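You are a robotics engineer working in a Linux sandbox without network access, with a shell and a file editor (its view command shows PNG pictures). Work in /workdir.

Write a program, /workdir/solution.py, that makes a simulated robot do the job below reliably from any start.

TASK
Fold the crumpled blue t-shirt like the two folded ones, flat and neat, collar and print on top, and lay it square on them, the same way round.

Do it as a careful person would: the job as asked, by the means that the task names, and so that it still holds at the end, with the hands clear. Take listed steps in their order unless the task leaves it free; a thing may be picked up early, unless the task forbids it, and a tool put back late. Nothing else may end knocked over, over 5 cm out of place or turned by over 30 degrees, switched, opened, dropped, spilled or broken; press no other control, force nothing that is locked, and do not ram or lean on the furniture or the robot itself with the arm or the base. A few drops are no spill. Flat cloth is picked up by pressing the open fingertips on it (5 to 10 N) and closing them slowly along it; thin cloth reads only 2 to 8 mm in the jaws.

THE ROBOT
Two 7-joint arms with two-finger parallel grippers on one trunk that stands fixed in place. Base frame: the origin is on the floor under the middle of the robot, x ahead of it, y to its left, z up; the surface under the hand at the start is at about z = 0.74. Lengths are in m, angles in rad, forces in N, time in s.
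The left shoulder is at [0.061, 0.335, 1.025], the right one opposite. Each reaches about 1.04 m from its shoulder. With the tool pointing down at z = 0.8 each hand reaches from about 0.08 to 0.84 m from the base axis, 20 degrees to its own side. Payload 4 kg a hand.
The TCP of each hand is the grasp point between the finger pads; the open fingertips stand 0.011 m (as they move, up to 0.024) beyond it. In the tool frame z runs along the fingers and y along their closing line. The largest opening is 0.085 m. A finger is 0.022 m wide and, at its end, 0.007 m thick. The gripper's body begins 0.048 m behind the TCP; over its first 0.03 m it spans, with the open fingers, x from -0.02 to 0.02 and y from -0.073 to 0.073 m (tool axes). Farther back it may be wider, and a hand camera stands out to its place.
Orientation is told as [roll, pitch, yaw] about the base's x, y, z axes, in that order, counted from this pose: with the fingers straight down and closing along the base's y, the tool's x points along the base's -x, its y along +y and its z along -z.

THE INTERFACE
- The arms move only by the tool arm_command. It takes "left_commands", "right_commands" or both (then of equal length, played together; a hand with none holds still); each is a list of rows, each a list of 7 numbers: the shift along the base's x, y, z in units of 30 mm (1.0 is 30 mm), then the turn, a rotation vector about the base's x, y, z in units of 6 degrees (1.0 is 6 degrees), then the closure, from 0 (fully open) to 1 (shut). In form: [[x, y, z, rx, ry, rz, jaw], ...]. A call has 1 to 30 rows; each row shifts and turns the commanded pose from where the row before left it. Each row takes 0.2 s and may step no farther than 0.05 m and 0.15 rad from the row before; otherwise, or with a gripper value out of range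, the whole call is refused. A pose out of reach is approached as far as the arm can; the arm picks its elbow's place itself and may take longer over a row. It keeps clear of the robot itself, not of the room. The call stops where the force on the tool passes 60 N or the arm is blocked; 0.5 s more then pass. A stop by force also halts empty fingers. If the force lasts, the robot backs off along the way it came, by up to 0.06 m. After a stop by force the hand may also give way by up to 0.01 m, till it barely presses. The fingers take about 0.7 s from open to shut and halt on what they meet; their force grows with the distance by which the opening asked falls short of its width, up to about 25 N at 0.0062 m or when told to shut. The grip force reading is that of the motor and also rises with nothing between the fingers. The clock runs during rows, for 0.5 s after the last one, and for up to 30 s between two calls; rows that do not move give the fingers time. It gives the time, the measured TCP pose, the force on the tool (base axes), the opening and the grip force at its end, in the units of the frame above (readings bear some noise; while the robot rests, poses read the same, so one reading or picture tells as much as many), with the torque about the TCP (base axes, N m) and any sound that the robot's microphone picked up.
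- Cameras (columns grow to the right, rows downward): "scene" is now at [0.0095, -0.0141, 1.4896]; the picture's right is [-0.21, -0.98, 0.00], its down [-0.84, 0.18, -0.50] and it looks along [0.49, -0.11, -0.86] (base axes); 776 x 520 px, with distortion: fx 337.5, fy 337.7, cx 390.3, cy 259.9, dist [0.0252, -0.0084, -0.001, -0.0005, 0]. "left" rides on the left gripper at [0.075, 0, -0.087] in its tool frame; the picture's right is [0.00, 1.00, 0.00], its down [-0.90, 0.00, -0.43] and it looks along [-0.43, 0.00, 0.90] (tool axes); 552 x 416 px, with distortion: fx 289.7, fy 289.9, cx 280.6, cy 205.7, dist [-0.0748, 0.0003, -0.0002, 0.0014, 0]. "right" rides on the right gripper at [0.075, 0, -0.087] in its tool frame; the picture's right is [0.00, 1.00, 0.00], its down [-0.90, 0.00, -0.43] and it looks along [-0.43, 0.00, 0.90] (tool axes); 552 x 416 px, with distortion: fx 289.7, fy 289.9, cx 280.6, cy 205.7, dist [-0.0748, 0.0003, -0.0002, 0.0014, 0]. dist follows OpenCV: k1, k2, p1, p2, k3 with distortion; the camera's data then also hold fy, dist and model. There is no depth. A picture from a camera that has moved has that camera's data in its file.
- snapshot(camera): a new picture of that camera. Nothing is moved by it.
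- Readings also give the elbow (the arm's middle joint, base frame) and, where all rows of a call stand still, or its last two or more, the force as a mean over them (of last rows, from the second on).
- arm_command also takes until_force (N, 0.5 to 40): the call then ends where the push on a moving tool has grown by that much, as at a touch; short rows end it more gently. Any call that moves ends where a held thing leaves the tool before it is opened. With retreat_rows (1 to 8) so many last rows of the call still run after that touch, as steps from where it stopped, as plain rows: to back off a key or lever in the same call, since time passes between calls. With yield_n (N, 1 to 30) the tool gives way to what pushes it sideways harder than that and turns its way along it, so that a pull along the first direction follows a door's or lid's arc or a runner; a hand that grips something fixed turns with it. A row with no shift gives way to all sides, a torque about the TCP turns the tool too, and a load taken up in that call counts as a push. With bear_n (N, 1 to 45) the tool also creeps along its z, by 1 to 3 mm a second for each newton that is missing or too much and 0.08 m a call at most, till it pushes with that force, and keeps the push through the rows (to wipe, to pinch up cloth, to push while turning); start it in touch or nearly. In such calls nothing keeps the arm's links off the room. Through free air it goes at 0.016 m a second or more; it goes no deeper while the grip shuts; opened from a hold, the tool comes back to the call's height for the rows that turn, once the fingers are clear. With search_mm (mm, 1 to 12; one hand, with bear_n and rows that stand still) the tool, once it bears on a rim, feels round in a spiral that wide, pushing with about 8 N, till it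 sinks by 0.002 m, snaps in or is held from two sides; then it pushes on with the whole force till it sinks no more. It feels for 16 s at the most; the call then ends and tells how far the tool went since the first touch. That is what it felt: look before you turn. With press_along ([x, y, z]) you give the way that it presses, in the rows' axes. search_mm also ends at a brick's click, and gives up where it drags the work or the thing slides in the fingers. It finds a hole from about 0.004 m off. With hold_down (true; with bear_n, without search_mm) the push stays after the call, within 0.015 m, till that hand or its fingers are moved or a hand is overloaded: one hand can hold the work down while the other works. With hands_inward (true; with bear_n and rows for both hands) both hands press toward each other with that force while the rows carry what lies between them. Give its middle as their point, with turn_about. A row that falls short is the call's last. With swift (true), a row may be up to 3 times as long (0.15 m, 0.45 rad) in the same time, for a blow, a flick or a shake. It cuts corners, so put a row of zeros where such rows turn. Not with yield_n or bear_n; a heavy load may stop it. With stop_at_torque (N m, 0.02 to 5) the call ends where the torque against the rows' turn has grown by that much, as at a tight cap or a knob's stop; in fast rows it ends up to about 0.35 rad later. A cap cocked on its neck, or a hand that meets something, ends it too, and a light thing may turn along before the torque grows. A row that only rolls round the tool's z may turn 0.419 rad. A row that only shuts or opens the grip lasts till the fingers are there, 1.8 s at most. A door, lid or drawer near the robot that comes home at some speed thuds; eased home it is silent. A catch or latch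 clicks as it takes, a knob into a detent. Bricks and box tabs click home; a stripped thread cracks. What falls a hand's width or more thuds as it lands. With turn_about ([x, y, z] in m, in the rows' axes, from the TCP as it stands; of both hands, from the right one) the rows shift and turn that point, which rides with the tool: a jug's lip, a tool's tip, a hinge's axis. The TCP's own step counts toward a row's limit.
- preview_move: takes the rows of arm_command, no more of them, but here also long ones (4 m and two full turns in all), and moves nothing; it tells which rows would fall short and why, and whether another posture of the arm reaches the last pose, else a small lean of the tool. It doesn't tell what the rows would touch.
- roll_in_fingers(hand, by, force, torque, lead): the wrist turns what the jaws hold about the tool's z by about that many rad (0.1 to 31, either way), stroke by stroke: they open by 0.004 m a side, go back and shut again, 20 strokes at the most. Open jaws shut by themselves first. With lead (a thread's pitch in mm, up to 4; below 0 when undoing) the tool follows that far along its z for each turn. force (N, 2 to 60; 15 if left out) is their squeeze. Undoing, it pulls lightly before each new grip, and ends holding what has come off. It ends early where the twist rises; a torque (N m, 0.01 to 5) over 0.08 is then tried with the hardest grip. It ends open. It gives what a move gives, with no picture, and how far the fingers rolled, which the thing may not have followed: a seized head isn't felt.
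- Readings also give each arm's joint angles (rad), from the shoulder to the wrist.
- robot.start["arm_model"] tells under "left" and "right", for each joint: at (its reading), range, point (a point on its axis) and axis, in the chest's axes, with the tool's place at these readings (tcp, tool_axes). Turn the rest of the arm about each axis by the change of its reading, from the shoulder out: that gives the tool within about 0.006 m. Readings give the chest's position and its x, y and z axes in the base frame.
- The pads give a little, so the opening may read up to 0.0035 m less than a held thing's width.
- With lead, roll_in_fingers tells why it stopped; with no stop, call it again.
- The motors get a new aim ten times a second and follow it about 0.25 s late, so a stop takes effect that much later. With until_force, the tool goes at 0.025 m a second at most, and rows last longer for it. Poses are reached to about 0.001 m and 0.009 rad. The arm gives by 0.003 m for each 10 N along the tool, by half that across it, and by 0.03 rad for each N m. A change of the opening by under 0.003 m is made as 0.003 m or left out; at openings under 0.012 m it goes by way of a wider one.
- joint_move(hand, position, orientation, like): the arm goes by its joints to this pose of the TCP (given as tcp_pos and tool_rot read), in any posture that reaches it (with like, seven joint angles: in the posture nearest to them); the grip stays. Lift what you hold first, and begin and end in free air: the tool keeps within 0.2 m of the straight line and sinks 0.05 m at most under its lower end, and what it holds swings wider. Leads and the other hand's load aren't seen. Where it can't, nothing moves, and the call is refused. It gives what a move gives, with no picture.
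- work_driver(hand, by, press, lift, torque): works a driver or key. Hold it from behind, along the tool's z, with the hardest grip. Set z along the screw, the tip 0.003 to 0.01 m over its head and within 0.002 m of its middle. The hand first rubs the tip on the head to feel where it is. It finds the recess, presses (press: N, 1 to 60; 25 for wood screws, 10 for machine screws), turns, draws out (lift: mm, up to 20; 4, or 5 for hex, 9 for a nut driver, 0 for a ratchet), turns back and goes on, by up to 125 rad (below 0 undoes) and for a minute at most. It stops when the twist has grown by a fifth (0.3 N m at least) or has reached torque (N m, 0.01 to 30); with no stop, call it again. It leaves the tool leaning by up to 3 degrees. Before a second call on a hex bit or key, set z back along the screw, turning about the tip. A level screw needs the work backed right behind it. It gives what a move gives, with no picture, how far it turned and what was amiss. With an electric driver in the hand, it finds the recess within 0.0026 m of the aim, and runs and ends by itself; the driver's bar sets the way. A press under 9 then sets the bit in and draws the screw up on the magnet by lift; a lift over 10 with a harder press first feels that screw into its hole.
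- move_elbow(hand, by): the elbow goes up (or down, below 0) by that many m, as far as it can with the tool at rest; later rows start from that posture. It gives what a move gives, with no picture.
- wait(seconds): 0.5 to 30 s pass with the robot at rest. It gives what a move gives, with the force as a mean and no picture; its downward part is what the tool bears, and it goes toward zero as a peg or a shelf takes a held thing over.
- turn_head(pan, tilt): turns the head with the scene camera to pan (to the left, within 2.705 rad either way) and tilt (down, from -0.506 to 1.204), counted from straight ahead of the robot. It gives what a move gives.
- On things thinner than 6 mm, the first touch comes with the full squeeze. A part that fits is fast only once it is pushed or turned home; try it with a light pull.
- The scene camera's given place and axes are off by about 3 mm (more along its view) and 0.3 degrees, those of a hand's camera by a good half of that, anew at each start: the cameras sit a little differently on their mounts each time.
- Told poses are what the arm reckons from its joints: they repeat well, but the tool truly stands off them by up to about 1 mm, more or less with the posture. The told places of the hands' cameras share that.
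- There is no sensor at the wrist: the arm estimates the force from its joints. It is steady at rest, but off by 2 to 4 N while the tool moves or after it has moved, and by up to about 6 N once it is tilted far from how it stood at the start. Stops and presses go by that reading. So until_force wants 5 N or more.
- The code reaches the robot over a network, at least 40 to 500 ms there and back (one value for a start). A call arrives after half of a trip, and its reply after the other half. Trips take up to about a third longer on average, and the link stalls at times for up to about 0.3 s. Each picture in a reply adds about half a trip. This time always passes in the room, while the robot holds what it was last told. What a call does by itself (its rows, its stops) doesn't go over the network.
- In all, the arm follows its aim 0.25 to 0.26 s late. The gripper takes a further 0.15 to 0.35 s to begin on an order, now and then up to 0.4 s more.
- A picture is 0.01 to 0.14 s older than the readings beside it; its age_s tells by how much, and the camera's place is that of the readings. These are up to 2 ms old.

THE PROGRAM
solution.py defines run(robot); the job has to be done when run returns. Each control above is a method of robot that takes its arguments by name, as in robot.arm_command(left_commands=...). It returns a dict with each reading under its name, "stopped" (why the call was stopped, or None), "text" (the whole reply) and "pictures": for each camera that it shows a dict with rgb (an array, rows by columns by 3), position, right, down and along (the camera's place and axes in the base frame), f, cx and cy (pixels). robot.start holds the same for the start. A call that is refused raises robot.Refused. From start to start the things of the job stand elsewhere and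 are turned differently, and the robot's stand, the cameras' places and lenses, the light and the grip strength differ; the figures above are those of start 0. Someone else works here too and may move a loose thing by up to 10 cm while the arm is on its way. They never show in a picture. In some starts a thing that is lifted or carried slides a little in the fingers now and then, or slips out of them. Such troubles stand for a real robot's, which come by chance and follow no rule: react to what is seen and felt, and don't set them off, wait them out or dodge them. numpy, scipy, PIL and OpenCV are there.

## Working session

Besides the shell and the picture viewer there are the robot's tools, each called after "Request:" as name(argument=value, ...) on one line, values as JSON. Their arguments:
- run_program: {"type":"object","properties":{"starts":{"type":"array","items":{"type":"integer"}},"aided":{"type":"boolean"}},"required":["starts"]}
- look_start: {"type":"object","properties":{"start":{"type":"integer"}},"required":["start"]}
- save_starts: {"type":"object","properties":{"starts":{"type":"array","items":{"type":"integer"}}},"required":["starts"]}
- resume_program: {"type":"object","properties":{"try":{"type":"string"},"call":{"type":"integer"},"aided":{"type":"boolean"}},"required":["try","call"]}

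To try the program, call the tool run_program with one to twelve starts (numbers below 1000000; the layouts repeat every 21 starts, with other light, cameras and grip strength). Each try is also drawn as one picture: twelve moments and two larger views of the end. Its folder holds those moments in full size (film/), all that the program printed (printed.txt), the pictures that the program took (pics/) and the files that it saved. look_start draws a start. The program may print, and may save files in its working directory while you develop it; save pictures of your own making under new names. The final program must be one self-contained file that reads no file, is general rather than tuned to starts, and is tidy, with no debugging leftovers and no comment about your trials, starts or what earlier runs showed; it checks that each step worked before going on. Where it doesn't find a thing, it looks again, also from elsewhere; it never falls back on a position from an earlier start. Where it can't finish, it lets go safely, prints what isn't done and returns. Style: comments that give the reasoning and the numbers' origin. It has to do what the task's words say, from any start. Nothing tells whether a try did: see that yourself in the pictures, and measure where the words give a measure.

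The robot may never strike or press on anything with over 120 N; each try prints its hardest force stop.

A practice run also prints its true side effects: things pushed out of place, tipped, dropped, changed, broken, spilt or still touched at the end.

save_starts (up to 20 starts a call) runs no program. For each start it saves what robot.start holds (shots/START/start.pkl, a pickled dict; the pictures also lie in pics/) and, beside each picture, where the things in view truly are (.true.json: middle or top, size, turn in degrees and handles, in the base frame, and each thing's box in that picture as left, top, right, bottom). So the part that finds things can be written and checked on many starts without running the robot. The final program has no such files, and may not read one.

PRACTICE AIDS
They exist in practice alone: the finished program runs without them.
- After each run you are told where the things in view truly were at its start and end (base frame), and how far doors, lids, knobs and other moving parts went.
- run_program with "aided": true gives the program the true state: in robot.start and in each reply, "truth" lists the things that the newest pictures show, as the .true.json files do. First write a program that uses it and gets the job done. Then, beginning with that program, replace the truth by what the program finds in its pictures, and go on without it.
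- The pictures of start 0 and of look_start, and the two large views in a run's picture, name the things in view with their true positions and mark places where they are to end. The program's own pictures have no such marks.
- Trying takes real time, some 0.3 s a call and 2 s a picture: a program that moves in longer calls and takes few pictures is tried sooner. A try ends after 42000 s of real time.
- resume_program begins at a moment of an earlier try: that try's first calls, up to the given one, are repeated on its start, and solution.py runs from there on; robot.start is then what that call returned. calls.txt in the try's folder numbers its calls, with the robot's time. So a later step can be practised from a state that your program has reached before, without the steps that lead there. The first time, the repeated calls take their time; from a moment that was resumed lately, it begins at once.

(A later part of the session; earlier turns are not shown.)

View /workdir/dev/m.jpg

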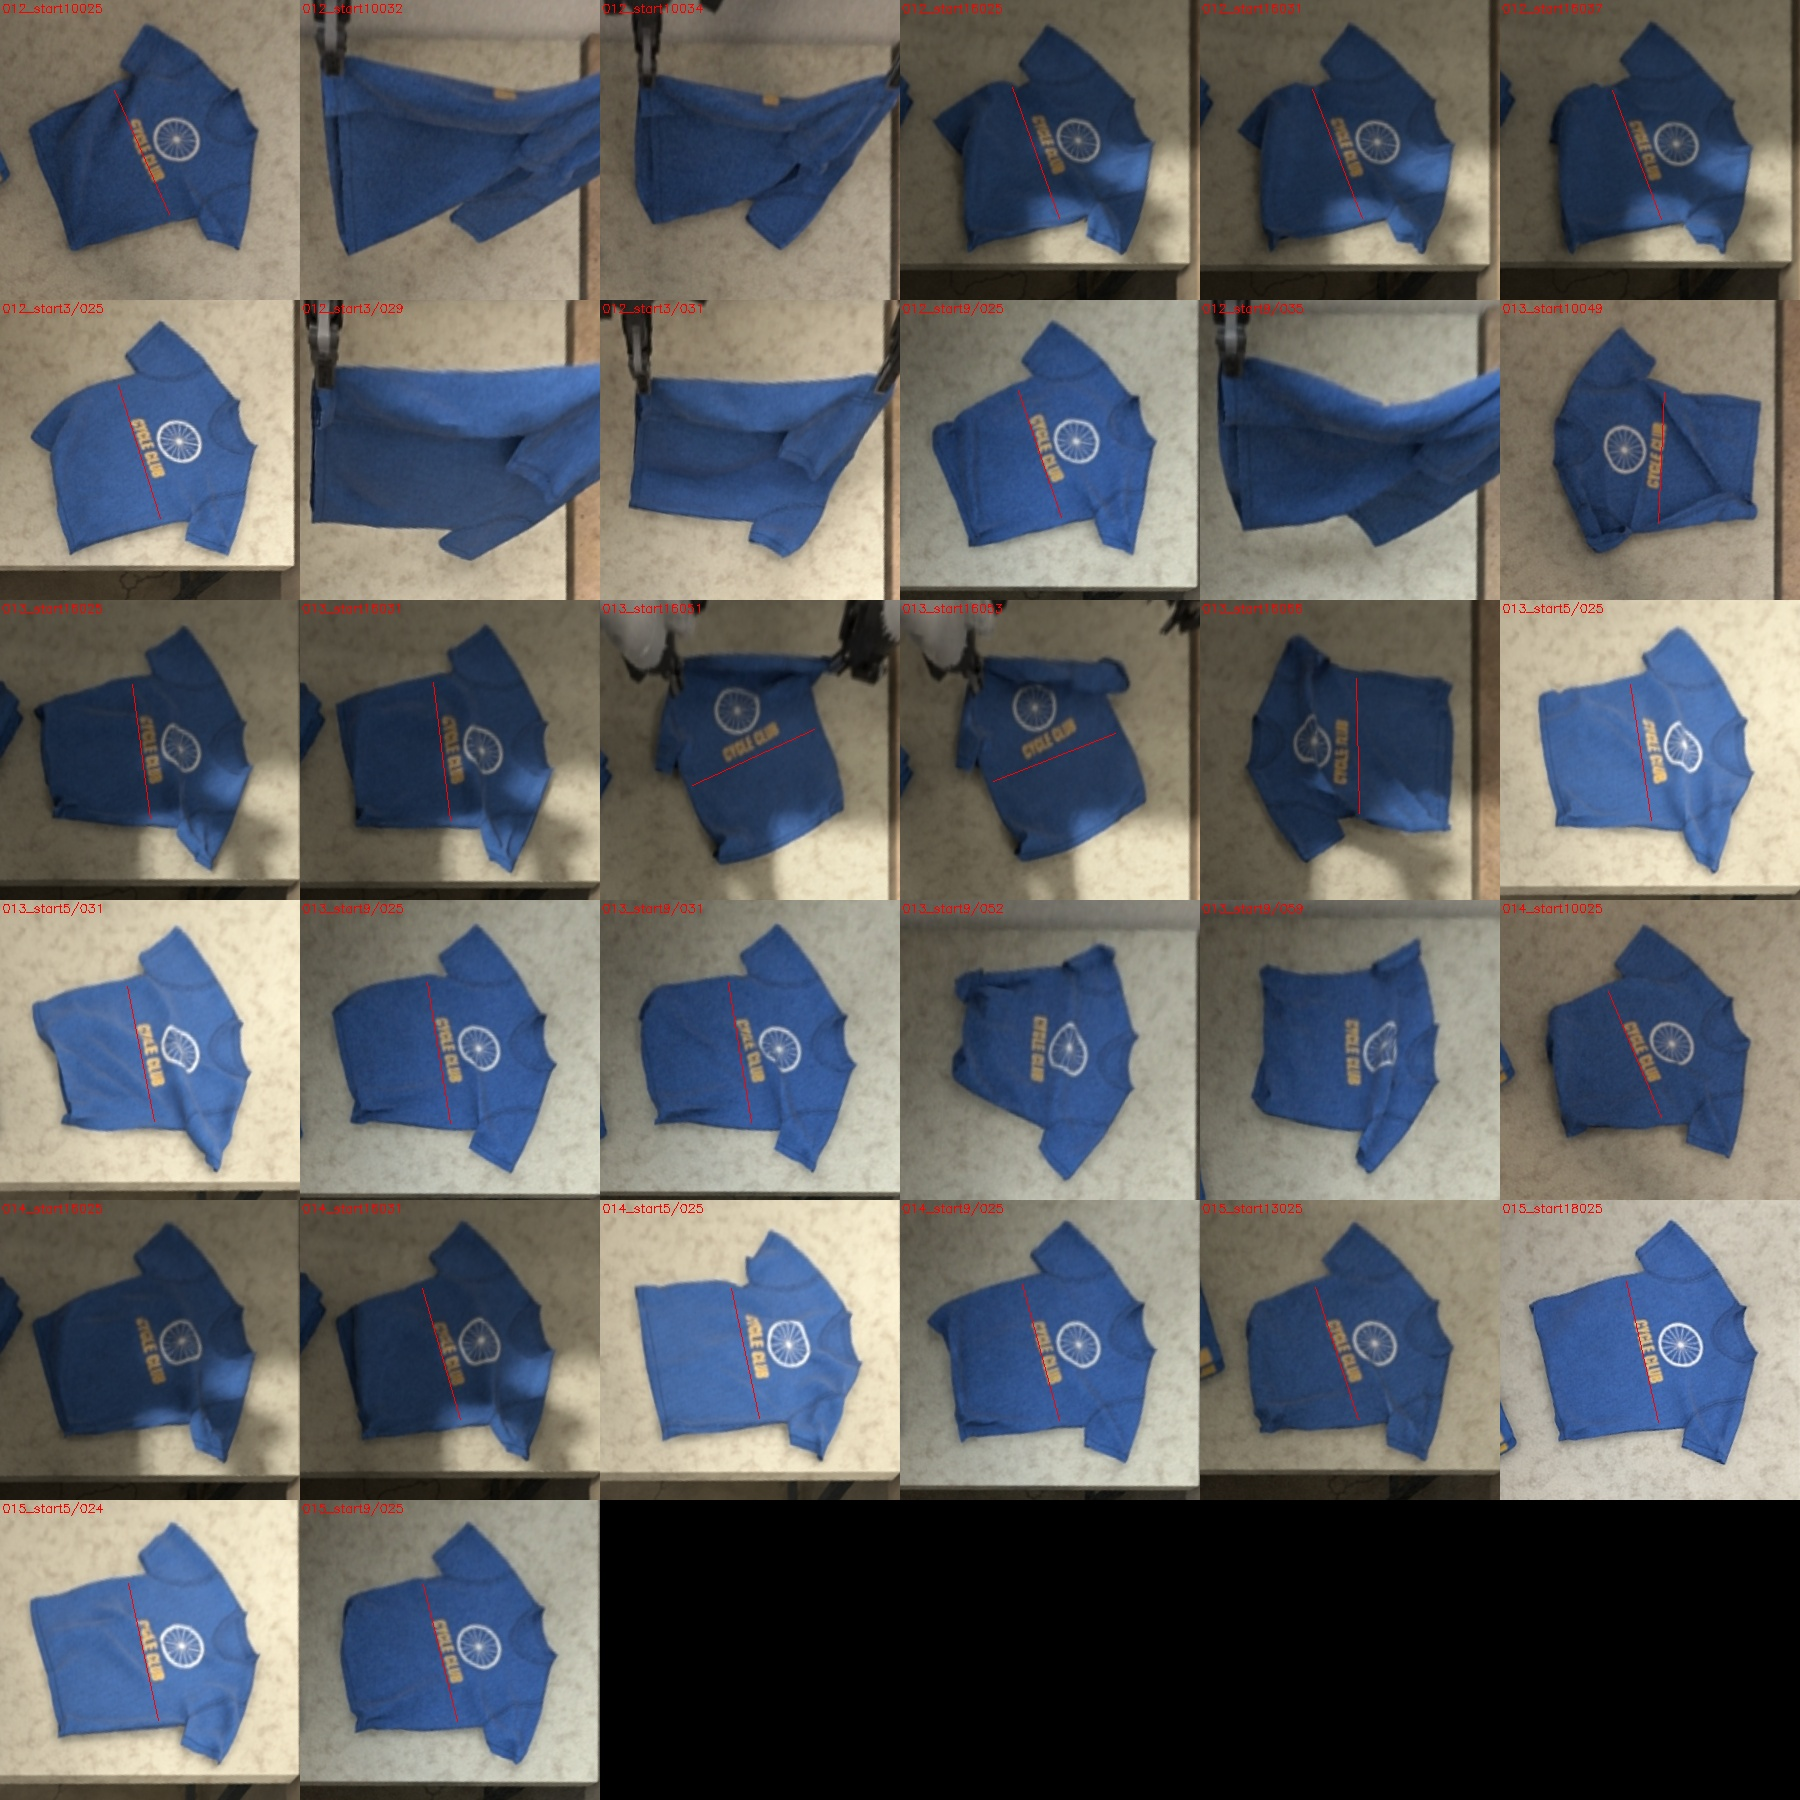

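```bash
cd /workdir; wc -l dev/*.py; cat dev/a_base.py dev/b_arms.py
```

```text
    56 dev/a_base.py
   177 dev/b_arms.py
   123 dev/c_see.py
   205 dev/d_shirt.py
   391 dev/e_job.py
    48 dev/fake.py
    41 dev/fake2.py
    34 dev/fin.py
    27 dev/kin.py
    51 dev/lib0.py
   125 dev/lib1.py
     5 dev/load.py
    11 dev/mont.py
   147 dev/old_d_shirt_012.py
   169 dev/old_d_shirt_014.py
   214 dev/old_d_shirt_016.py
   333 dev/old_e_job_007.py
   296 dev/old_e_job_009.py
   285 dev/old_e_job_012.py
   304 dev/old_e_job_014.py
   395 dev/old_e_job_016.py
    72 dev/p1.py
    32 dev/res.py
    24 dev/t1.py
     9 dev/t10.py
    13 dev/t11.py
    12 dev/t12.py
    17 dev/t13.py
     8 dev/t14.py
     9 dev/t15.py
    20 dev/t16.py
    18 dev/t2.py
    20 dev/t3.py
    10 dev/t4.py
    16 dev/t5.py
    21 dev/t6.py
    28 dev/t7.py
    19 dev/t8.py
     6 dev/t9.py
    10 dev/tops.py
    27 dev/u.py
    97 dev/x6.py
    30 dev/y_air.py
    14 dev/y_resume.py
    33 dev/z_debug.py
  4002 total
"""Folds the crumpled blue t-shirt and lays it on the pile of folded ones."""
import collections
import itertools

import cv2
import numpy as np
from scipy import ndimage as ndi
from scipy.spatial import cKDTree
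from scipy.spatial.distance import cdist
from scipy.spatial.transform import Rotation

HANDS = ("left", "right")
TABLE = 0.74        # height of the table top, as given


# ---------------------------------------------------------------- plane geometry

def unit(v):
    return np.asarray(v, float) / np.linalg.norm(v)


def dist(a, b):
    return np.linalg.norm(np.asarray(a, float) - b, axis=-1)


def heading(v):
    return np.arctan2(v[1], v[0])


def toward(angle):
    return np.array([np.cos(angle), np.sin(angle)])


def wrap(angle):
    return (angle + np.pi) % (2 * np.pi) - np.pi


def leftward(v):
    return np.array([-v[1], v[0]])


def above(xy, height):
    return np.array([xy[0], xy[1], TABLE + height])


def resample(line, step):
    """Points at equal steps along a polyline."""
    line = np.asarray(line, float)
    run = np.r_[0, np.cumsum(dist(line[1:], line[:-1]))]
    at = np.arange(0, run[-1], step)
    return np.stack([np.interp(at, run, line[:, 0]), np.interp(at, run, line[:, 1])], 1)


def other(hand):
    return HANDS[1 - HANDS.index(hand)]


# ---------------------------------------------------------------- the arms

SHOULDER_AT = {"left": np.array([0.061, 0.335, 1.025]), "right": np.array([0.061, -0.335, 1.025])}
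UPPER_ARM, FOREARM = 0.421, 0.314       # link lengths, from robot.start["arm_model"]
TIP = 0.024                             # the shut fingertips stand this far beyond the TCP
WRIST = 0.3095 + TIP                    # from the fingertips to the wrist's centre
JAWS = 0.085                            # largest opening
TOOL_DOWN = Rotation.from_matrix(np.diag([-1.0, 1.0, -1.0]))
# Balls that cover a hand: distance behind the fingertips, offset to the camera's side, radius.
HAND_BALLS = np.array([(0.03, 0, 0.02), (0.09, 0, 0.045), (0.16, 0, 0.045), (0.24, 0, 0.05),
                       (WRIST, 0, 0.055), (0.111, 0.075, 0.025), (0.19, 0.055, 0.04)])
BALL_RADII = np.r_[HAND_BALLS[:, 2], 0.06, 0.07, 0.085, 0.08, 0.07]


def tool_rotation(stance):
    """The tool's rotation for a stance [lean x, lean y, facing], or for an array of them.

    The hand starts upright, its camera toward the heading "facing" and its fingers closing across
    that; the fingers then swing toward the lean vector by its length in rad. With the lean along
    the facing both fingertips stay level, so such a hand can pinch on the table.
    """
    x, y, facing = np.moveaxis(np.asarray(stance, float), -1, 0)
    return (Rotation.from_rotvec(np.stack([y, -x, 0 * x], -1))
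            * Rotation.from_rotvec(np.stack([0 * x, 0 * x, facing + np.pi], -1)) * TOOL_DOWN)


def postures(hand, tip, stances):
    """For an array of stances: the balls that cover the arm (elbow up), and how strained it is."""
    axes = tool_rotation(stances).as_matrix()
    x, z = axes[:, :, 0], axes[:, :, 2]
    balls = tip - HAND_BALLS[:, :1] * z[:, None] + HAND_BALLS[:, 1:2] * x[:, None]
    wrist = tip - WRIST * z
    length = dist(wrist, SHOULDER_AT[hand])[:, None]
    line = (wrist - SHOULDER_AT[hand]) / length
    up = np.array([0, 0, 1.0]) - line * line[:, 2:]
    foot = (UPPER_ARM ** 2 - FOREARM ** 2 + length ** 2) / (2 * length)
    rise = np.sqrt(np.maximum(UPPER_ARM ** 2 - foot ** 2, 0))
    elbow = SHOULDER_AT[hand] + foot * line + rise * up / dist(up, 0)[:, None]
    forearm = wrist[:, None] + np.array([0.33, 0.67, 1.0])[:, None] * (elbow - wrist)[:, None]
    upper_arm = elbow[:, None] + np.array([0.25, 0.5])[:, None] * (SHOULDER_AT[hand] - elbow)[:, None]
    along, outward = (wrist - elbow) / FOREARM, toward(heading(line.T))
    bend = np.arccos(np.clip(np.sum(along * z, -1), -1, 1))
    droop = np.sum(np.cross(along, z)[:, :2] * leftward(outward).T, 1)
    forward = np.sum((elbow - SHOULDER_AT[hand])[:, :2] * outward.T, 1)
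    # The arm is straight at 0.735 m and folded at 0.24 m, and its wrist bends by 2.04 rad at most.
    # A wrist that bends upward has to flip over. An upright upper arm or a wrist near the chest
    # lets the elbow swing about, and the left one has to keep off the wall at the table's left edge.
    excess = ((length[:, 0] - 0.69) / 0.02, (0.29 - length[:, 0]) / 0.02, (bend - 1.75) / 0.1, (0.25 - droop) / 0.1,
              (0.16 - forward) / 0.04, (0.32 - wrist[:, 0]) / 0.04, (wrist[:, 1] - 0.26) / 0.03)
    return np.concatenate([balls, forearm, upper_arm], 1), sum(np.maximum(e, 0) ** 2 for e in excess)


def choose_stances(poses, tips, facings, wall, level=False, free=False, lean=(0, 0)):
    """Stances for the hands in tips: within reach, clear of each other and little changed.

    A level hand leans only along its facing; any other leans as it needs, by preference as in
    lean. With free, the facing of a level hand is no more than a wish.
    """
    options = {}
    for hand in HANDS:
        now = poses[hand]
        if hand not in tips:
            options[hand] = now[None, 3:6], postures(hand, now[:3], now[None, 3:6])[0], np.zeros(1)
            continue
        tip = np.asarray(tips[hand], float)
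        if level:
            radial = heading(tip - SHOULDER_AT[hand])
            choices = radial + np.arange(-1.9, 1.91, 0.06) if free else facings[hand] + np.arange(-0.3, 0.31, 0.1)
            # Leaning back by more than 0.42 rad would bring the hand's camera near the table.
            facing, size = (a.ravel() for a in np.meshgrid(choices, np.arange(-0.42, 1.2, 0.06)))
            stances = np.c_[(size * toward(facing)).T, facing]
            # The fingers are alike, so a facing half a turn off does as well.
            cost = (0.8 if free else 20) * np.sin(facing - facings[hand]) ** 2 + 0.1 * (facing - radial) ** 2 + size ** 2
        else:
            leans = np.mgrid[-0.72:1.45:0.08, -1.12:1.13:0.08].reshape(2, -1).T
            stances = np.c_[leans, np.full(len(leans), facings[hand])]
            cost = dist(leans, lean) ** 2 + 0.5 * dist(leans, now[3:5]) ** 2
        balls, strain = postures(hand, tip, stances)
        strain += (np.maximum((balls[..., 0] + BALL_RADII).max(1) - wall + 0.03, 0) / 0.01) ** 2
        best = np.argsort(cost + strain)[:200]
        options[hand] = stances[best], balls[best], (cost + strain)[best]
    a, b = (options[hand][1].reshape(-1, 3) for hand in HANDS)
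    count = len(BALL_RADII)
    apart = cdist(a, b).reshape(-1, count, len(b) // count, count) - BALL_RADII[:, None, None] - BALL_RADII
    crowding = (np.maximum(0.055 - apart.min((1, 3)), 0) / 0.02) ** 2
    cost = options["left"][2][:, None] + options["right"][2] + crowding
    picks = np.unravel_index(np.argmin(cost), cost.shape)
    return {hand: options[hand][0][i] for hand, i in zip(HANDS, picks) if hand in tips}


class Arms:
    """Keeps each hand's commanded pose as [fingertips x, y, z, lean x, lean y, facing, opening].

    Moves are queued with to() and by() and then played in as few calls as possible by run().
    """

    def __init__(self, robot):
        self.robot, self.reading, self.wall = robot, robot.start, np.inf
        self.pose, self.rotation, self.queue, self.used = {}, {}, [], set()
        for hand in HANDS:
            self.sync(hand, self.opening(hand) if self.opening(hand) > 0.015 else 0.0)

    def opening(self, hand):
        return self.reading[hand + "_opening"]

    def measured(self, hand):
        rotation = Rotation.from_euler("xyz", self.reading[hand + "_tool_rot"]) * TOOL_DOWN
        return self.reading[hand + "_tcp_pos"] + rotation.apply([0, 0, TIP]), rotation

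    def sync(self, hand, opening):
        """Takes the measured pose as the commanded one, as the robot does after a stop."""
        tip, rotation = self.measured(hand)
        x, _, z = rotation.as_matrix().T
        lean = np.arccos(np.clip(-z[2], -1, 1)) * toward(heading(z))
        facing = heading(Rotation.from_rotvec([-lean[1], lean[0], 0]).apply(x))
        self.pose[hand], self.rotation[hand] = np.r_[tip, lean, facing, opening], rotation

    def last(self):
        return self.queue[-1] if self.queue else self.pose

    def tip(self, hand):
        return self.last()[hand][:3].copy()

    def to(self, tips, speed=0.3, rows=None, opening=None, stances=None, turn=0.0, lean=(0, 0)):
        """Queues a straight move of the fingertips, in which the hands' facings change by turn."""
        start = self.last()
        stances = stances or choose_stances(start, tips, {h: start[h][5] + turn for h in tips}, self.wall, lean=lean)
        goals = {h: np.r_[tips[h], stances[h], start[h][6] if opening is None else opening] for h in tips}
        if rows is None:
            # A row takes 0.2 s; it may turn 0.15 rad, or more if the call is swift (over 0.25 m/s).
            angle = max(dist(goals[h][3:6], start[h][3:6]) for h in tips)
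            length = max(dist(goals[h][:3], start[h][:3]) for h in tips) + TIP * angle
            rows = int(np.ceil(max(length / (0.2 * speed), angle / max(0.14, 0.5 * speed), 1)))
        for part in np.arange(1, rows + 1) / rows:
            self.queue.append({h: start[h] + part * (goals.get(h, start[h]) - start[h]) for h in HANDS})
        self.used |= set(tips)

    def by(self, hands, shift, speed=0.3, rows=None, opening=None):
        """Queues the same shift for these hands, with their stances kept."""
        self.to({h: self.tip(h) + shift for h in hands}, speed, rows, opening,
                {h: self.last()[h][3:6] for h in hands})

    def run(self, **options):
        """Plays the queue. False if the robot stopped or fell short; the rest is then dropped."""
        queue, hands, self.queue, self.used = self.queue, self.used, [], set()
        for first in range(0, len(queue), 30):
            rows = {hand: [] for hand in hands}
            for poses in queue[first:first + 30]:
                for hand in hands:
                    pose, rotation = poses[hand], tool_rotation(poses[hand][3:6])
                    shift = (pose[:3] - rotation.apply([0, 0, TIP])
                             - self.pose[hand][:3] + self.rotation[hand].apply([0, 0, TIP]))
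                    turn = (rotation * self.rotation[hand].inv()).as_rotvec()
                    closure = np.clip(1 - pose[6] / JAWS, 0, 1)
                    rows[hand].append(np.r_[shift / 0.03, turn / np.radians(6), closure].round(6).tolist())
                    self.pose[hand], self.rotation[hand] = pose, rotation
            steps = np.vstack(list(rows.values()))
            swift = dist(steps[:, :3], 0).max() * 0.03 > 0.0495 or dist(steps[:, 3:6], 0).max() > 1.42
            self.reading = self.robot.arm_command(**{h + "_commands": r for h, r in rows.items()},
                                                  **(dict(options, swift=True) if swift else options))
            astray = [h for h in hands
                      if self.reading["stopped"] or dist(self.measured(h)[0], self.pose[h][:3]) > 0.015]
            for hand in astray:
                self.sync(hand, self.pose[hand][6])
            if astray:
                return False
        return True

    def swing_to(self, hand, tip, stance, joints):
        """Goes by the joints to a pose, in the posture nearest to these joint angles."""
        rotation = tool_rotation(stance)
        self.reading = self.robot.joint_move(
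            hand=hand, position=(tip - rotation.apply([0, 0, TIP])).tolist(),
            orientation=(rotation * TOOL_DOWN.inv()).as_euler("xyz").tolist(), like=joints)
        self.sync(hand, self.pose[hand][6])
```

```bash
cd /workdir; cat dev/c_see.py dev/d_shirt.py
```

```text
# ---------------------------------------------------------------- seeing

# Pictures are resampled into a view from above. A cell is about a pixel of the scene camera.
CELL, FAR_X, LEFT_Y = 0.002, 1.25, 0.52
GRID = np.stack(np.meshgrid(np.arange(FAR_X, 0.10, -CELL), np.arange(LEFT_Y, -0.56, -CELL), indexing="ij"), -1)


def project(picture, points):
    """Pixel columns and rows of points in the base frame, with OpenCV's lens distortion."""
    ray = points - np.asarray(picture["position"])
    depth = np.maximum(ray @ np.asarray(picture["along"]), 1e-3)
    x, y = ray @ np.asarray(picture["right"]) / depth, ray @ np.asarray(picture["down"]) / depth
    k1, k2, p1, p2, k3 = picture["dist"]
    r2 = x * x + y * y
    gain = 1 + r2 * (k1 + r2 * (k2 + r2 * k3))
    column = (x * gain + 2 * p1 * x * y + p2 * (r2 + 2 * x * x)) * picture["f"] + picture["cx"]
    row = (y * gain + p1 * (r2 + 2 * y * y) + 2 * p2 * x * y) * picture["fy"] + picture["cy"]
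    return np.where(r2 < 3, column, -1e4), np.where(r2 < 3, row, -1e4)


def top_view(picture, height):
    """The picture as seen from above, true to scale for what lies at this height over the table."""
    column, row = project(picture, np.dstack([GRID, np.full(GRID.shape[:2], TABLE + height)]))
    return cv2.remap(picture["rgb"], column.astype("f4"), row.astype("f4"), cv2.INTER_LINEAR)


def disc(radius):
    size = 2 * int(round(radius / CELL)) + 1
    return cv2.getStructuringElement(cv2.MORPH_ELLIPSE, (size, size))


def morph(mask, operation, radius):
    return cv2.morphologyEx(mask.astype("u1"), operation, disc(radius)) > 0


def cells(points):
    """Column and row in the top view."""
    points = np.asarray(points)
    return np.stack([LEFT_Y - points[..., 1], FAR_X - points[..., 0]], -1) / CELL


def region(polygon):
    mask = np.zeros(GRID.shape[:2], "u1")
    return cv2.fillPoly(mask, [np.round(cells(polygon) * 16).astype("i4")], 1, shift=4) > 0


class View:
    """Masks of the cloth and of its print in a top view."""

    def __init__(self, picture, height):
        self.rgb = top_view(picture, height)
        smooth = cv2.GaussianBlur(self.rgb.astype("f4"), (0, 0), 0.7) + 3
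        # Blue over red cancels light and shade; taking off the table's value cancels the colour cast.
        blueness = np.log(smooth[..., 2] / smooth[..., 0])
        near_cloth = morph(blueness > 0.5, cv2.MORPH_DILATE, 0.04) & ~morph(blueness > 0.2, cv2.MORPH_DILATE, 0.01)
        near_cloth &= self.rgb.any(-1)
        if near_cloth.any():
            blueness -= np.median(blueness[near_cloth])
        # The cloth is about 1.2 bluer than the table; a pixel half on each reads 0.45.
        self.blue = morph((blueness > 0.45) & (smooth[..., 2] > 1.08 * smooth[..., 1]), cv2.MORPH_OPEN, CELL)
        within = morph(self.blue, cv2.MORPH_CLOSE, 0.04)
        self.yellow = morph(self.blue, cv2.MORPH_DILATE, 0.02) & (blueness < -0.25) & (GRID[..., 1] > -0.47)
        whitish = morph(within & (blueness > 0.15), cv2.MORPH_OPEN, 2 * CELL)
        lettered = within & morph(self.yellow, cv2.MORPH_DILATE, 0.01)
        self.cloth = ndi.binary_fill_holes(morph(self.blue | self.yellow | lettered | whitish, cv2.MORPH_CLOSE, 2 * CELL))
        self.grey = smooth.mean(-1)
        # The print is white and yellow: three times as red as the cloth around it, and more.
        self.light = smooth[..., 0] / cv2.medianBlur(np.clip(smooth[..., 0], 1, 255).astype("u1"), 31)
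        self.ink = morph(self.cloth, cv2.MORPH_ERODE, 0.008) & (self.light > 2)


def pieces(mask, least):
    """The connected parts of a mask with at least this area, the largest first."""
    labels, _ = ndi.label(mask)
    sizes = np.bincount(labels.ravel())[1:] * CELL ** 2
    return [labels == i + 1 for i in np.argsort(-sizes) if sizes[i] >= least]


Corner = collections.namedtuple("Corner", "point inward angle index")


class Outline:
    """The outline of a mask, counter-clockwise, with its corners."""

    def __init__(self, mask):
        self.mask, self.points = mask, GRID[mask]
        self.centre, self.area = self.points.mean(0), mask.sum() * CELL ** 2
        contours = cv2.findContours(mask.astype("u1"), cv2.RETR_EXTERNAL, cv2.CHAIN_APPROX_NONE)[0]
        column, row = max(contours, key=len)[:, 0].T
        edge = ndi.gaussian_filter1d(GRID[row, column], 1.0, axis=0, mode="wrap")
        if cv2.contourArea(edge.astype("f4"), True) < 0:
            edge = edge[::-1]
        self.edge = resample(np.vstack([edge, edge[:1]]), CELL)
        self.tree = cKDTree(self.edge)

    def corners(self, arm=0.026, widest=2.4):
        """(point, inward direction, angle) wherever the outline is sharpest, over arms this long."""
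        k = int(arm / CELL)
        back, ahead = (np.roll(self.edge, shift, 0) - self.edge for shift in (k, -k))
        angle = (heading(back.T) - heading(ahead.T)) % (2 * np.pi)
        sharpest = (angle <= ndi.minimum_filter1d(angle, 2 * k - 1, mode="wrap")) & (angle < widest)
        return [Corner(self.edge[i], toward(heading(ahead[i]) + angle[i] / 2), angle[i], i)
                for i in np.nonzero(sharpest)[0]]

    def inside(self, corner, way, along, inset):
        """The point so far along the outline from a corner (way 1: counter-clockwise), and so far in."""
        path = self.edge[(corner.index + way * np.arange(len(self.edge))) % len(self.edge)]
        k = np.argmax(dist(path, corner.point) > along - CELL / 2)
        return path[k] + inset * way * leftward(unit(path[k + 7] - path[k - 7]))

    def gap(self, points):
        return self.tree.query(points)[0]


def front_edge(picture, before):
    """The table's front edge: the first long step from bright to dark, coming from x = before."""
    grey = np.log(cv2.GaussianBlur(top_view(picture, 0).astype("f4").mean(2), (0, 0), 1) + 8)
    step = np.median((grey[:-4] - grey[4:])[:, np.abs(GRID[0, :, 1]) < 0.3], axis=1)
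    x = GRID[2:-2, 0, 0]
    found = np.nonzero((x < before) & (step > 0.15))[0]
    return x[found[0] + np.argmax(step[found[0]:found[0] + 4])] if len(found) else None


# ---------------------------------------------------------------- the shirt and the pile

# The flat shirt's outline, measured in pictures: u from the hem to the collar, v from its middle line.
HEM, ARMPIT, CUFF, SLEEVE, SHOULDER, COLLAR, NAPE = np.array(
    [(0, 0.15), (0.24, 0.157), (0.232, 0.195), (0.312, 0.246), (0.382, 0.133), (0.43, 0.053), (0.416, 0)])
HALF_OUTLINE = np.array([(0, 0), HEM, ARMPIT, CUFF, SLEEVE, SHOULDER, (0.416, 0.066), COLLAR, NAPE])
OUTLINE = np.vstack([resample(HALF_OUTLINE, 0.006), resample(HALF_OUTLINE[::-1] * [1, -1], 0.006)])
# A folded shirt of the pile, measured likewise. Its print is a wheel with a line of text below it.
FOLDED_LENGTH, FOLDED_WIDTH, PILE_HEIGHT = 0.225, 0.186, 0.041
WHEEL_RADIUS, WHEEL_U, WHEEL_BELOW_MIDDLE = 0.044, 0.283, 0.034
TEXT_BELOW_WHEEL, TEXT_SIZE = 0.065, (0.024, 0.132)
FOLD_V = 0.09
CREASE_U = 0.2
FOLD_ENDS = (0.014, 0.176)


class Frame:
    """Coordinates on the table: u along a heading, v to its left (or to its right, with side -1)."""

    def __init__(self, origin, angle, side=1):
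        self.origin, self.angle, self.side = np.asarray(origin, float), angle, side
        self.axes = np.array([toward(angle), side * leftward(toward(angle))])

    def world(self, points):
        return self.origin + np.asarray(points) @ self.axes

    def local(self, points):
        return (np.asarray(points)[..., :2] - self.origin) @ self.axes.T

    def fitted(self, model, outline, turning=True):
        """This frame, shifted and turned till the model's points lie on the outline."""
        frame = self
        for limit in np.linspace(0.04, 0.008, 25):
            points = frame.world(model)
            gap, index = outline.tree.query(points)
            weight = 1 / (1 + (gap / limit) ** 2)[:, None] ** 2
            targets = outline.edge[index]
            start, end = ((weight * p).sum(0) / weight.sum() for p in (points, targets))
            spread = (weight * (points - start)).T @ (targets - end)
            turn = np.arctan2(spread[0, 1] - spread[1, 0], np.trace(spread)) if turning else 0.0
            frame = Frame(Frame(end, turn).world(frame.origin - start), frame.angle + turn, frame.side)
        return frame


def rectangle(length, width, centre=(0, 0)):
    return centre + np.array([(-1, -1), (1, -1), (1, 1), (-1, 1)]) * [length / 2, width / 2]


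def find_side(outline, within_reach, leeway):
    """The hem corner and the sleeve tip of a side of the shirt that lies free, or None.

    From the one to the other the outline runs straight to the notch of the armpit and then round
    the cuff. These lengths and angles are compared with those of a side that lies loosely, each in
    units of how much it varies there. Of two good sides the one nearer to the robot is taken.
    """
    def depth(part, way):
        return way * (part - part[0]) @ leftward(unit(part[-1] - part[0]))

    sides = []
    corners = [c for c in outline.corners(widest=2.5) if within_reach(c.point) and outline.area > 0.075]
    for hem, sleeve in itertools.permutations(corners, 2):
        for way in (1, -1):
            steps = way * (sleeve.index - hem.index) % len(outline.edge)
            if not 0.28 < steps * CELL < 0.46:
                continue
            path = outline.edge[(hem.index + way * np.arange(steps + 1)) % len(outline.edge)]
            notch = int(np.clip(np.argmax(depth(path, way)), 5, steps - 5))
            error = misfit([
                (dist(hem.point, sleeve.point), 0.30, 0.025),
                (notch * CELL, 0.22, 0.025),                            # side seam
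                (np.abs(depth(path[:notch], way)).max(), 0.004, 0.008),  # its bow
                (depth(path, way)[notch], 0.06, 0.015),                 # depth of the armpit
                ((steps - notch) * CELL, 0.128, 0.02),                  # round the cuff
                (-depth(path[notch:], way).min(), 0.018, 0.01),         # the cuff's corner
                (hem.angle, 1.9, 0.25),
                (sleeve.angle, 1.9, 0.25)])
            if error < leeway:
                sides.append((error + 30 * path[:, 0].mean(), hem, sleeve))
    return min(sides, key=lambda side: side[0])[1:] if sides else None


def find_wheel(view, within):
    """The hub of the print's wheel within this mask, or None: a light ring with dark cloth beside it."""
    light = (np.clip(view.light - 1, 0, 2) / 2 + ~view.blue) * view.cloth
    size = int(0.06 / CELL)
    off_rim = np.abs(CELL * np.hypot(*np.mgrid[-size:size + 1, -size:size + 1]) - WHEEL_RADIUS)
    rim, beside = off_rim < 0.003, np.abs(off_rim - 0.009) < 0.002
    score = cv2.filter2D(light.astype("f4"), -1, (rim / rim.sum() - beside / beside.sum()).astype("f4"))
    score *= within
    peak = (score > 0.9 * score.max()) & (dist(GRID, GRID.reshape(-1, 2)[score.argmax()]) < 0.01)
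    return GRID[peak].mean(0) if score.max() > 0.5 else None       # a whole rim scores over 1


def find_print(view, within=True):
    """The frame of a print whose wheel lies in this mask: from its hub toward the collar; or None."""
    wheel = find_wheel(view, within)
    if wheel is None:
        return None
    radius = dist(GRID, wheel)
    letters = GRID[(view.yellow | view.ink) & (radius > WHEEL_RADIUS + 0.008) & (radius < 0.11)]
    if len(letters) < 60:       # the whole line covers about 400 cells
        return None

    def on_line(angle):
        u, v = (2 * (Frame(wheel, angle).local(letters) + [TEXT_BELOW_WHEEL, 0]) / TEXT_SIZE).T
        return np.sum(np.exp(-u ** 2 - v ** 8))

    angle = max(heading(wheel - letters.mean(0)) + np.arange(-0.4, 0.4, 0.005), key=on_line)
    return Frame(wheel, angle)


def find_pile(picture, within=True):
    """The frame of the pile, from its middle toward its collar, or None."""
    view = View(picture, PILE_HEIGHT)
    for _ in range(2):      # the crumpled shirt may show its wheel too, but not in a clean rectangle
        badge = find_print(view, within)
        if badge is None:
            return None
        pile = Frame(badge.world((WHEEL_BELOW_MIDDLE, 0)), badge.angle)
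        top, near, around = (region(pile.world(rectangle(FOLDED_LENGTH + extra, FOLDED_WIDTH + extra)))
                             for extra in (-0.03, 0.08, 0.12))
        if view.cloth[top].mean() > 0.7 and view.cloth[around & ~near].mean() < 0.25:
            return pile
        within = within & (dist(GRID, badge.origin) > WHEEL_RADIUS)
    return None


def misfit(measures):
    """Sum of squared deviations, from rows of (value seen, usual value, how much it varies)."""
    seen, usual, spread = np.array(measures).T
    return np.sum(((seen - usual) / spread) ** 2)


def reach(points, axis, sign, at):
    """How far these points go along +-u or +-v, within 0.015 m of a value of the other coordinate."""
    return sign * np.max(sign * points[np.abs(points[:, 1 - axis] - at) < 0.015, axis], initial=-1)


def find_waist(view, outline, leeway):
    """For a shirt that lies open and print up: the left and right end of its middle fold. Else None.

    Ridges shift the cloth about, so each side is fitted by itself, from its armpit to its hem.
    """
    badge = find_print(view, outline.mask)
    if badge is None or outline.area < 0.11:
        return None
    start = Frame(badge.world((-WHEEL_U, 0)), badge.angle).fitted(OUTLINE, outline)
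    ends, gaps = [], []
    for side in (1, -1):
        model = OUTLINE[(side * OUTLINE[:, 1] > 0.1) & (OUTLINE[:, 0] > 0.06)]
        frame = start.fitted(model, outline)
        edge = outline.edge[outline.tree.query(frame.world((CREASE_U, side * ARMPIT[1])))[1]]
        ends.append(edge - side * 0.014 * frame.axes[1])
        gaps.append(np.median(outline.gap(frame.world(model))))
    line = Frame(np.mean(ends, 0), heading(ends[0] - ends[1]) - np.pi / 2)
    measures = [(dist(*ends), 0.282, 0.02), (gaps[0], 0.002, 0.003), (gaps[1], 0.002, 0.003),
                (line.local(badge.origin)[0], WHEEL_U - CREASE_U, 0.012), (line.local(badge.origin)[1], 0, 0.018),
                (wrap(line.angle - badge.angle), 0, 0.15)]
    print("waist", ends, round(np.degrees(line.angle), 1), "seen", np.array(measures)[:, 0], "error", round(misfit(measures), 1), "area", round(outline.area, 4))  #DEV
    return ends if misfit(measures) < leeway else None


def find_half(view, outline, leeway):
    """The frame of a shirt whose lower half is folded under, from the middle of that crease; or None."""
    wheel = find_wheel(view, outline.mask)
    if wheel is None or not 0.06 < outline.area < 0.1:
        return None
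    # The crease is the straight edge that passes nearest to the wheel.
    angle = min(np.arange(0, 2 * np.pi, 0.02), key=lambda a: np.max((wheel - outline.edge) @ toward(a)))
    frame, stations = Frame(wheel, angle), np.linspace(-0.1, 0.1, 9)
    slope, offset = np.polyfit(stations, [reach(frame.local(outline.points), 0, -1, v) for v in stations], 1)
    frame = Frame(frame.world((offset, 0)), angle - np.arctan(slope))
    corners = frame.local([c.point for c in outline.corners(0.016, 2.75)])
    left, right = (corners[np.argmin(dist(corners, (COLLAR[0] - CREASE_U, v)))] for v in (COLLAR[1], -COLLAR[1]))
    middle = (left + right) / 2
    frame = Frame(frame.world((0, 0.6 * middle[1])), frame.angle)
    cloth = frame.local(outline.points)
    measures = [(-offset, 0.08, 0.01), (middle[0], FOLDED_LENGTH, 0.01), (middle[1], 0, 0.012),
                (left[0] - right[0], 0, 0.012), (left[1] - right[1], 2 * COLLAR[1], 0.012),
                (np.ptp([reach(cloth, 0, -1, v) for v in stations]), 0.003, 0.005),
                (reach(cloth, 1, 1, 0.015), 0.155, 0.015), (reach(cloth, 1, -1, 0.015), -0.155, 0.015)]
    print("half", frame.origin, round(np.degrees(frame.angle), 1), "seen", np.array(measures)[:, 0], "error", round(misfit(measures), 1), "area", round(outline.area, 4))  #DEV
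    return frame if misfit(measures) < leeway else None


def lies_square(picture, pile):
    """Whether a picture from straight above shows the folded shirt square on the pile."""
    view = View(picture, PILE_HEIGHT + 0.015)
    parts = pieces(view.cloth & (dist(GRID, pile.origin) < 0.25), 0.02)
    wheel = find_wheel(View(picture, PILE_HEIGHT + 0.03), dist(GRID, pile.origin) < 0.15)
    if not parts or wheel is None:
        return False
    cloth = pile.local(GRID[parts[0]])
    overhang = np.abs(cloth).max(0) - [FOLDED_LENGTH / 2, FOLDED_WIDTH / 2]
    offset = pile.local(wheel) + [WHEEL_BELOW_MIDDLE, 0]
    print("packet u", cloth[:, 0].min().round(3), cloth[:, 0].max().round(3), "v", cloth[:, 1].min().round(3), cloth[:, 1].max().round(3), "overhang", overhang, "wheel", offset)  #DEV
    return overhang.max() < 0.025 and np.abs(offset).max() < 0.025


def seen_on_table(picture, points):
    """Where points in the air appear in a top view of the table."""
    eye, points = np.asarray(picture["position"]), np.asarray(points)
    return (eye + (points - eye) * (eye[2] - TABLE) / (eye[2] - points[..., 2:]))[..., :2]
```

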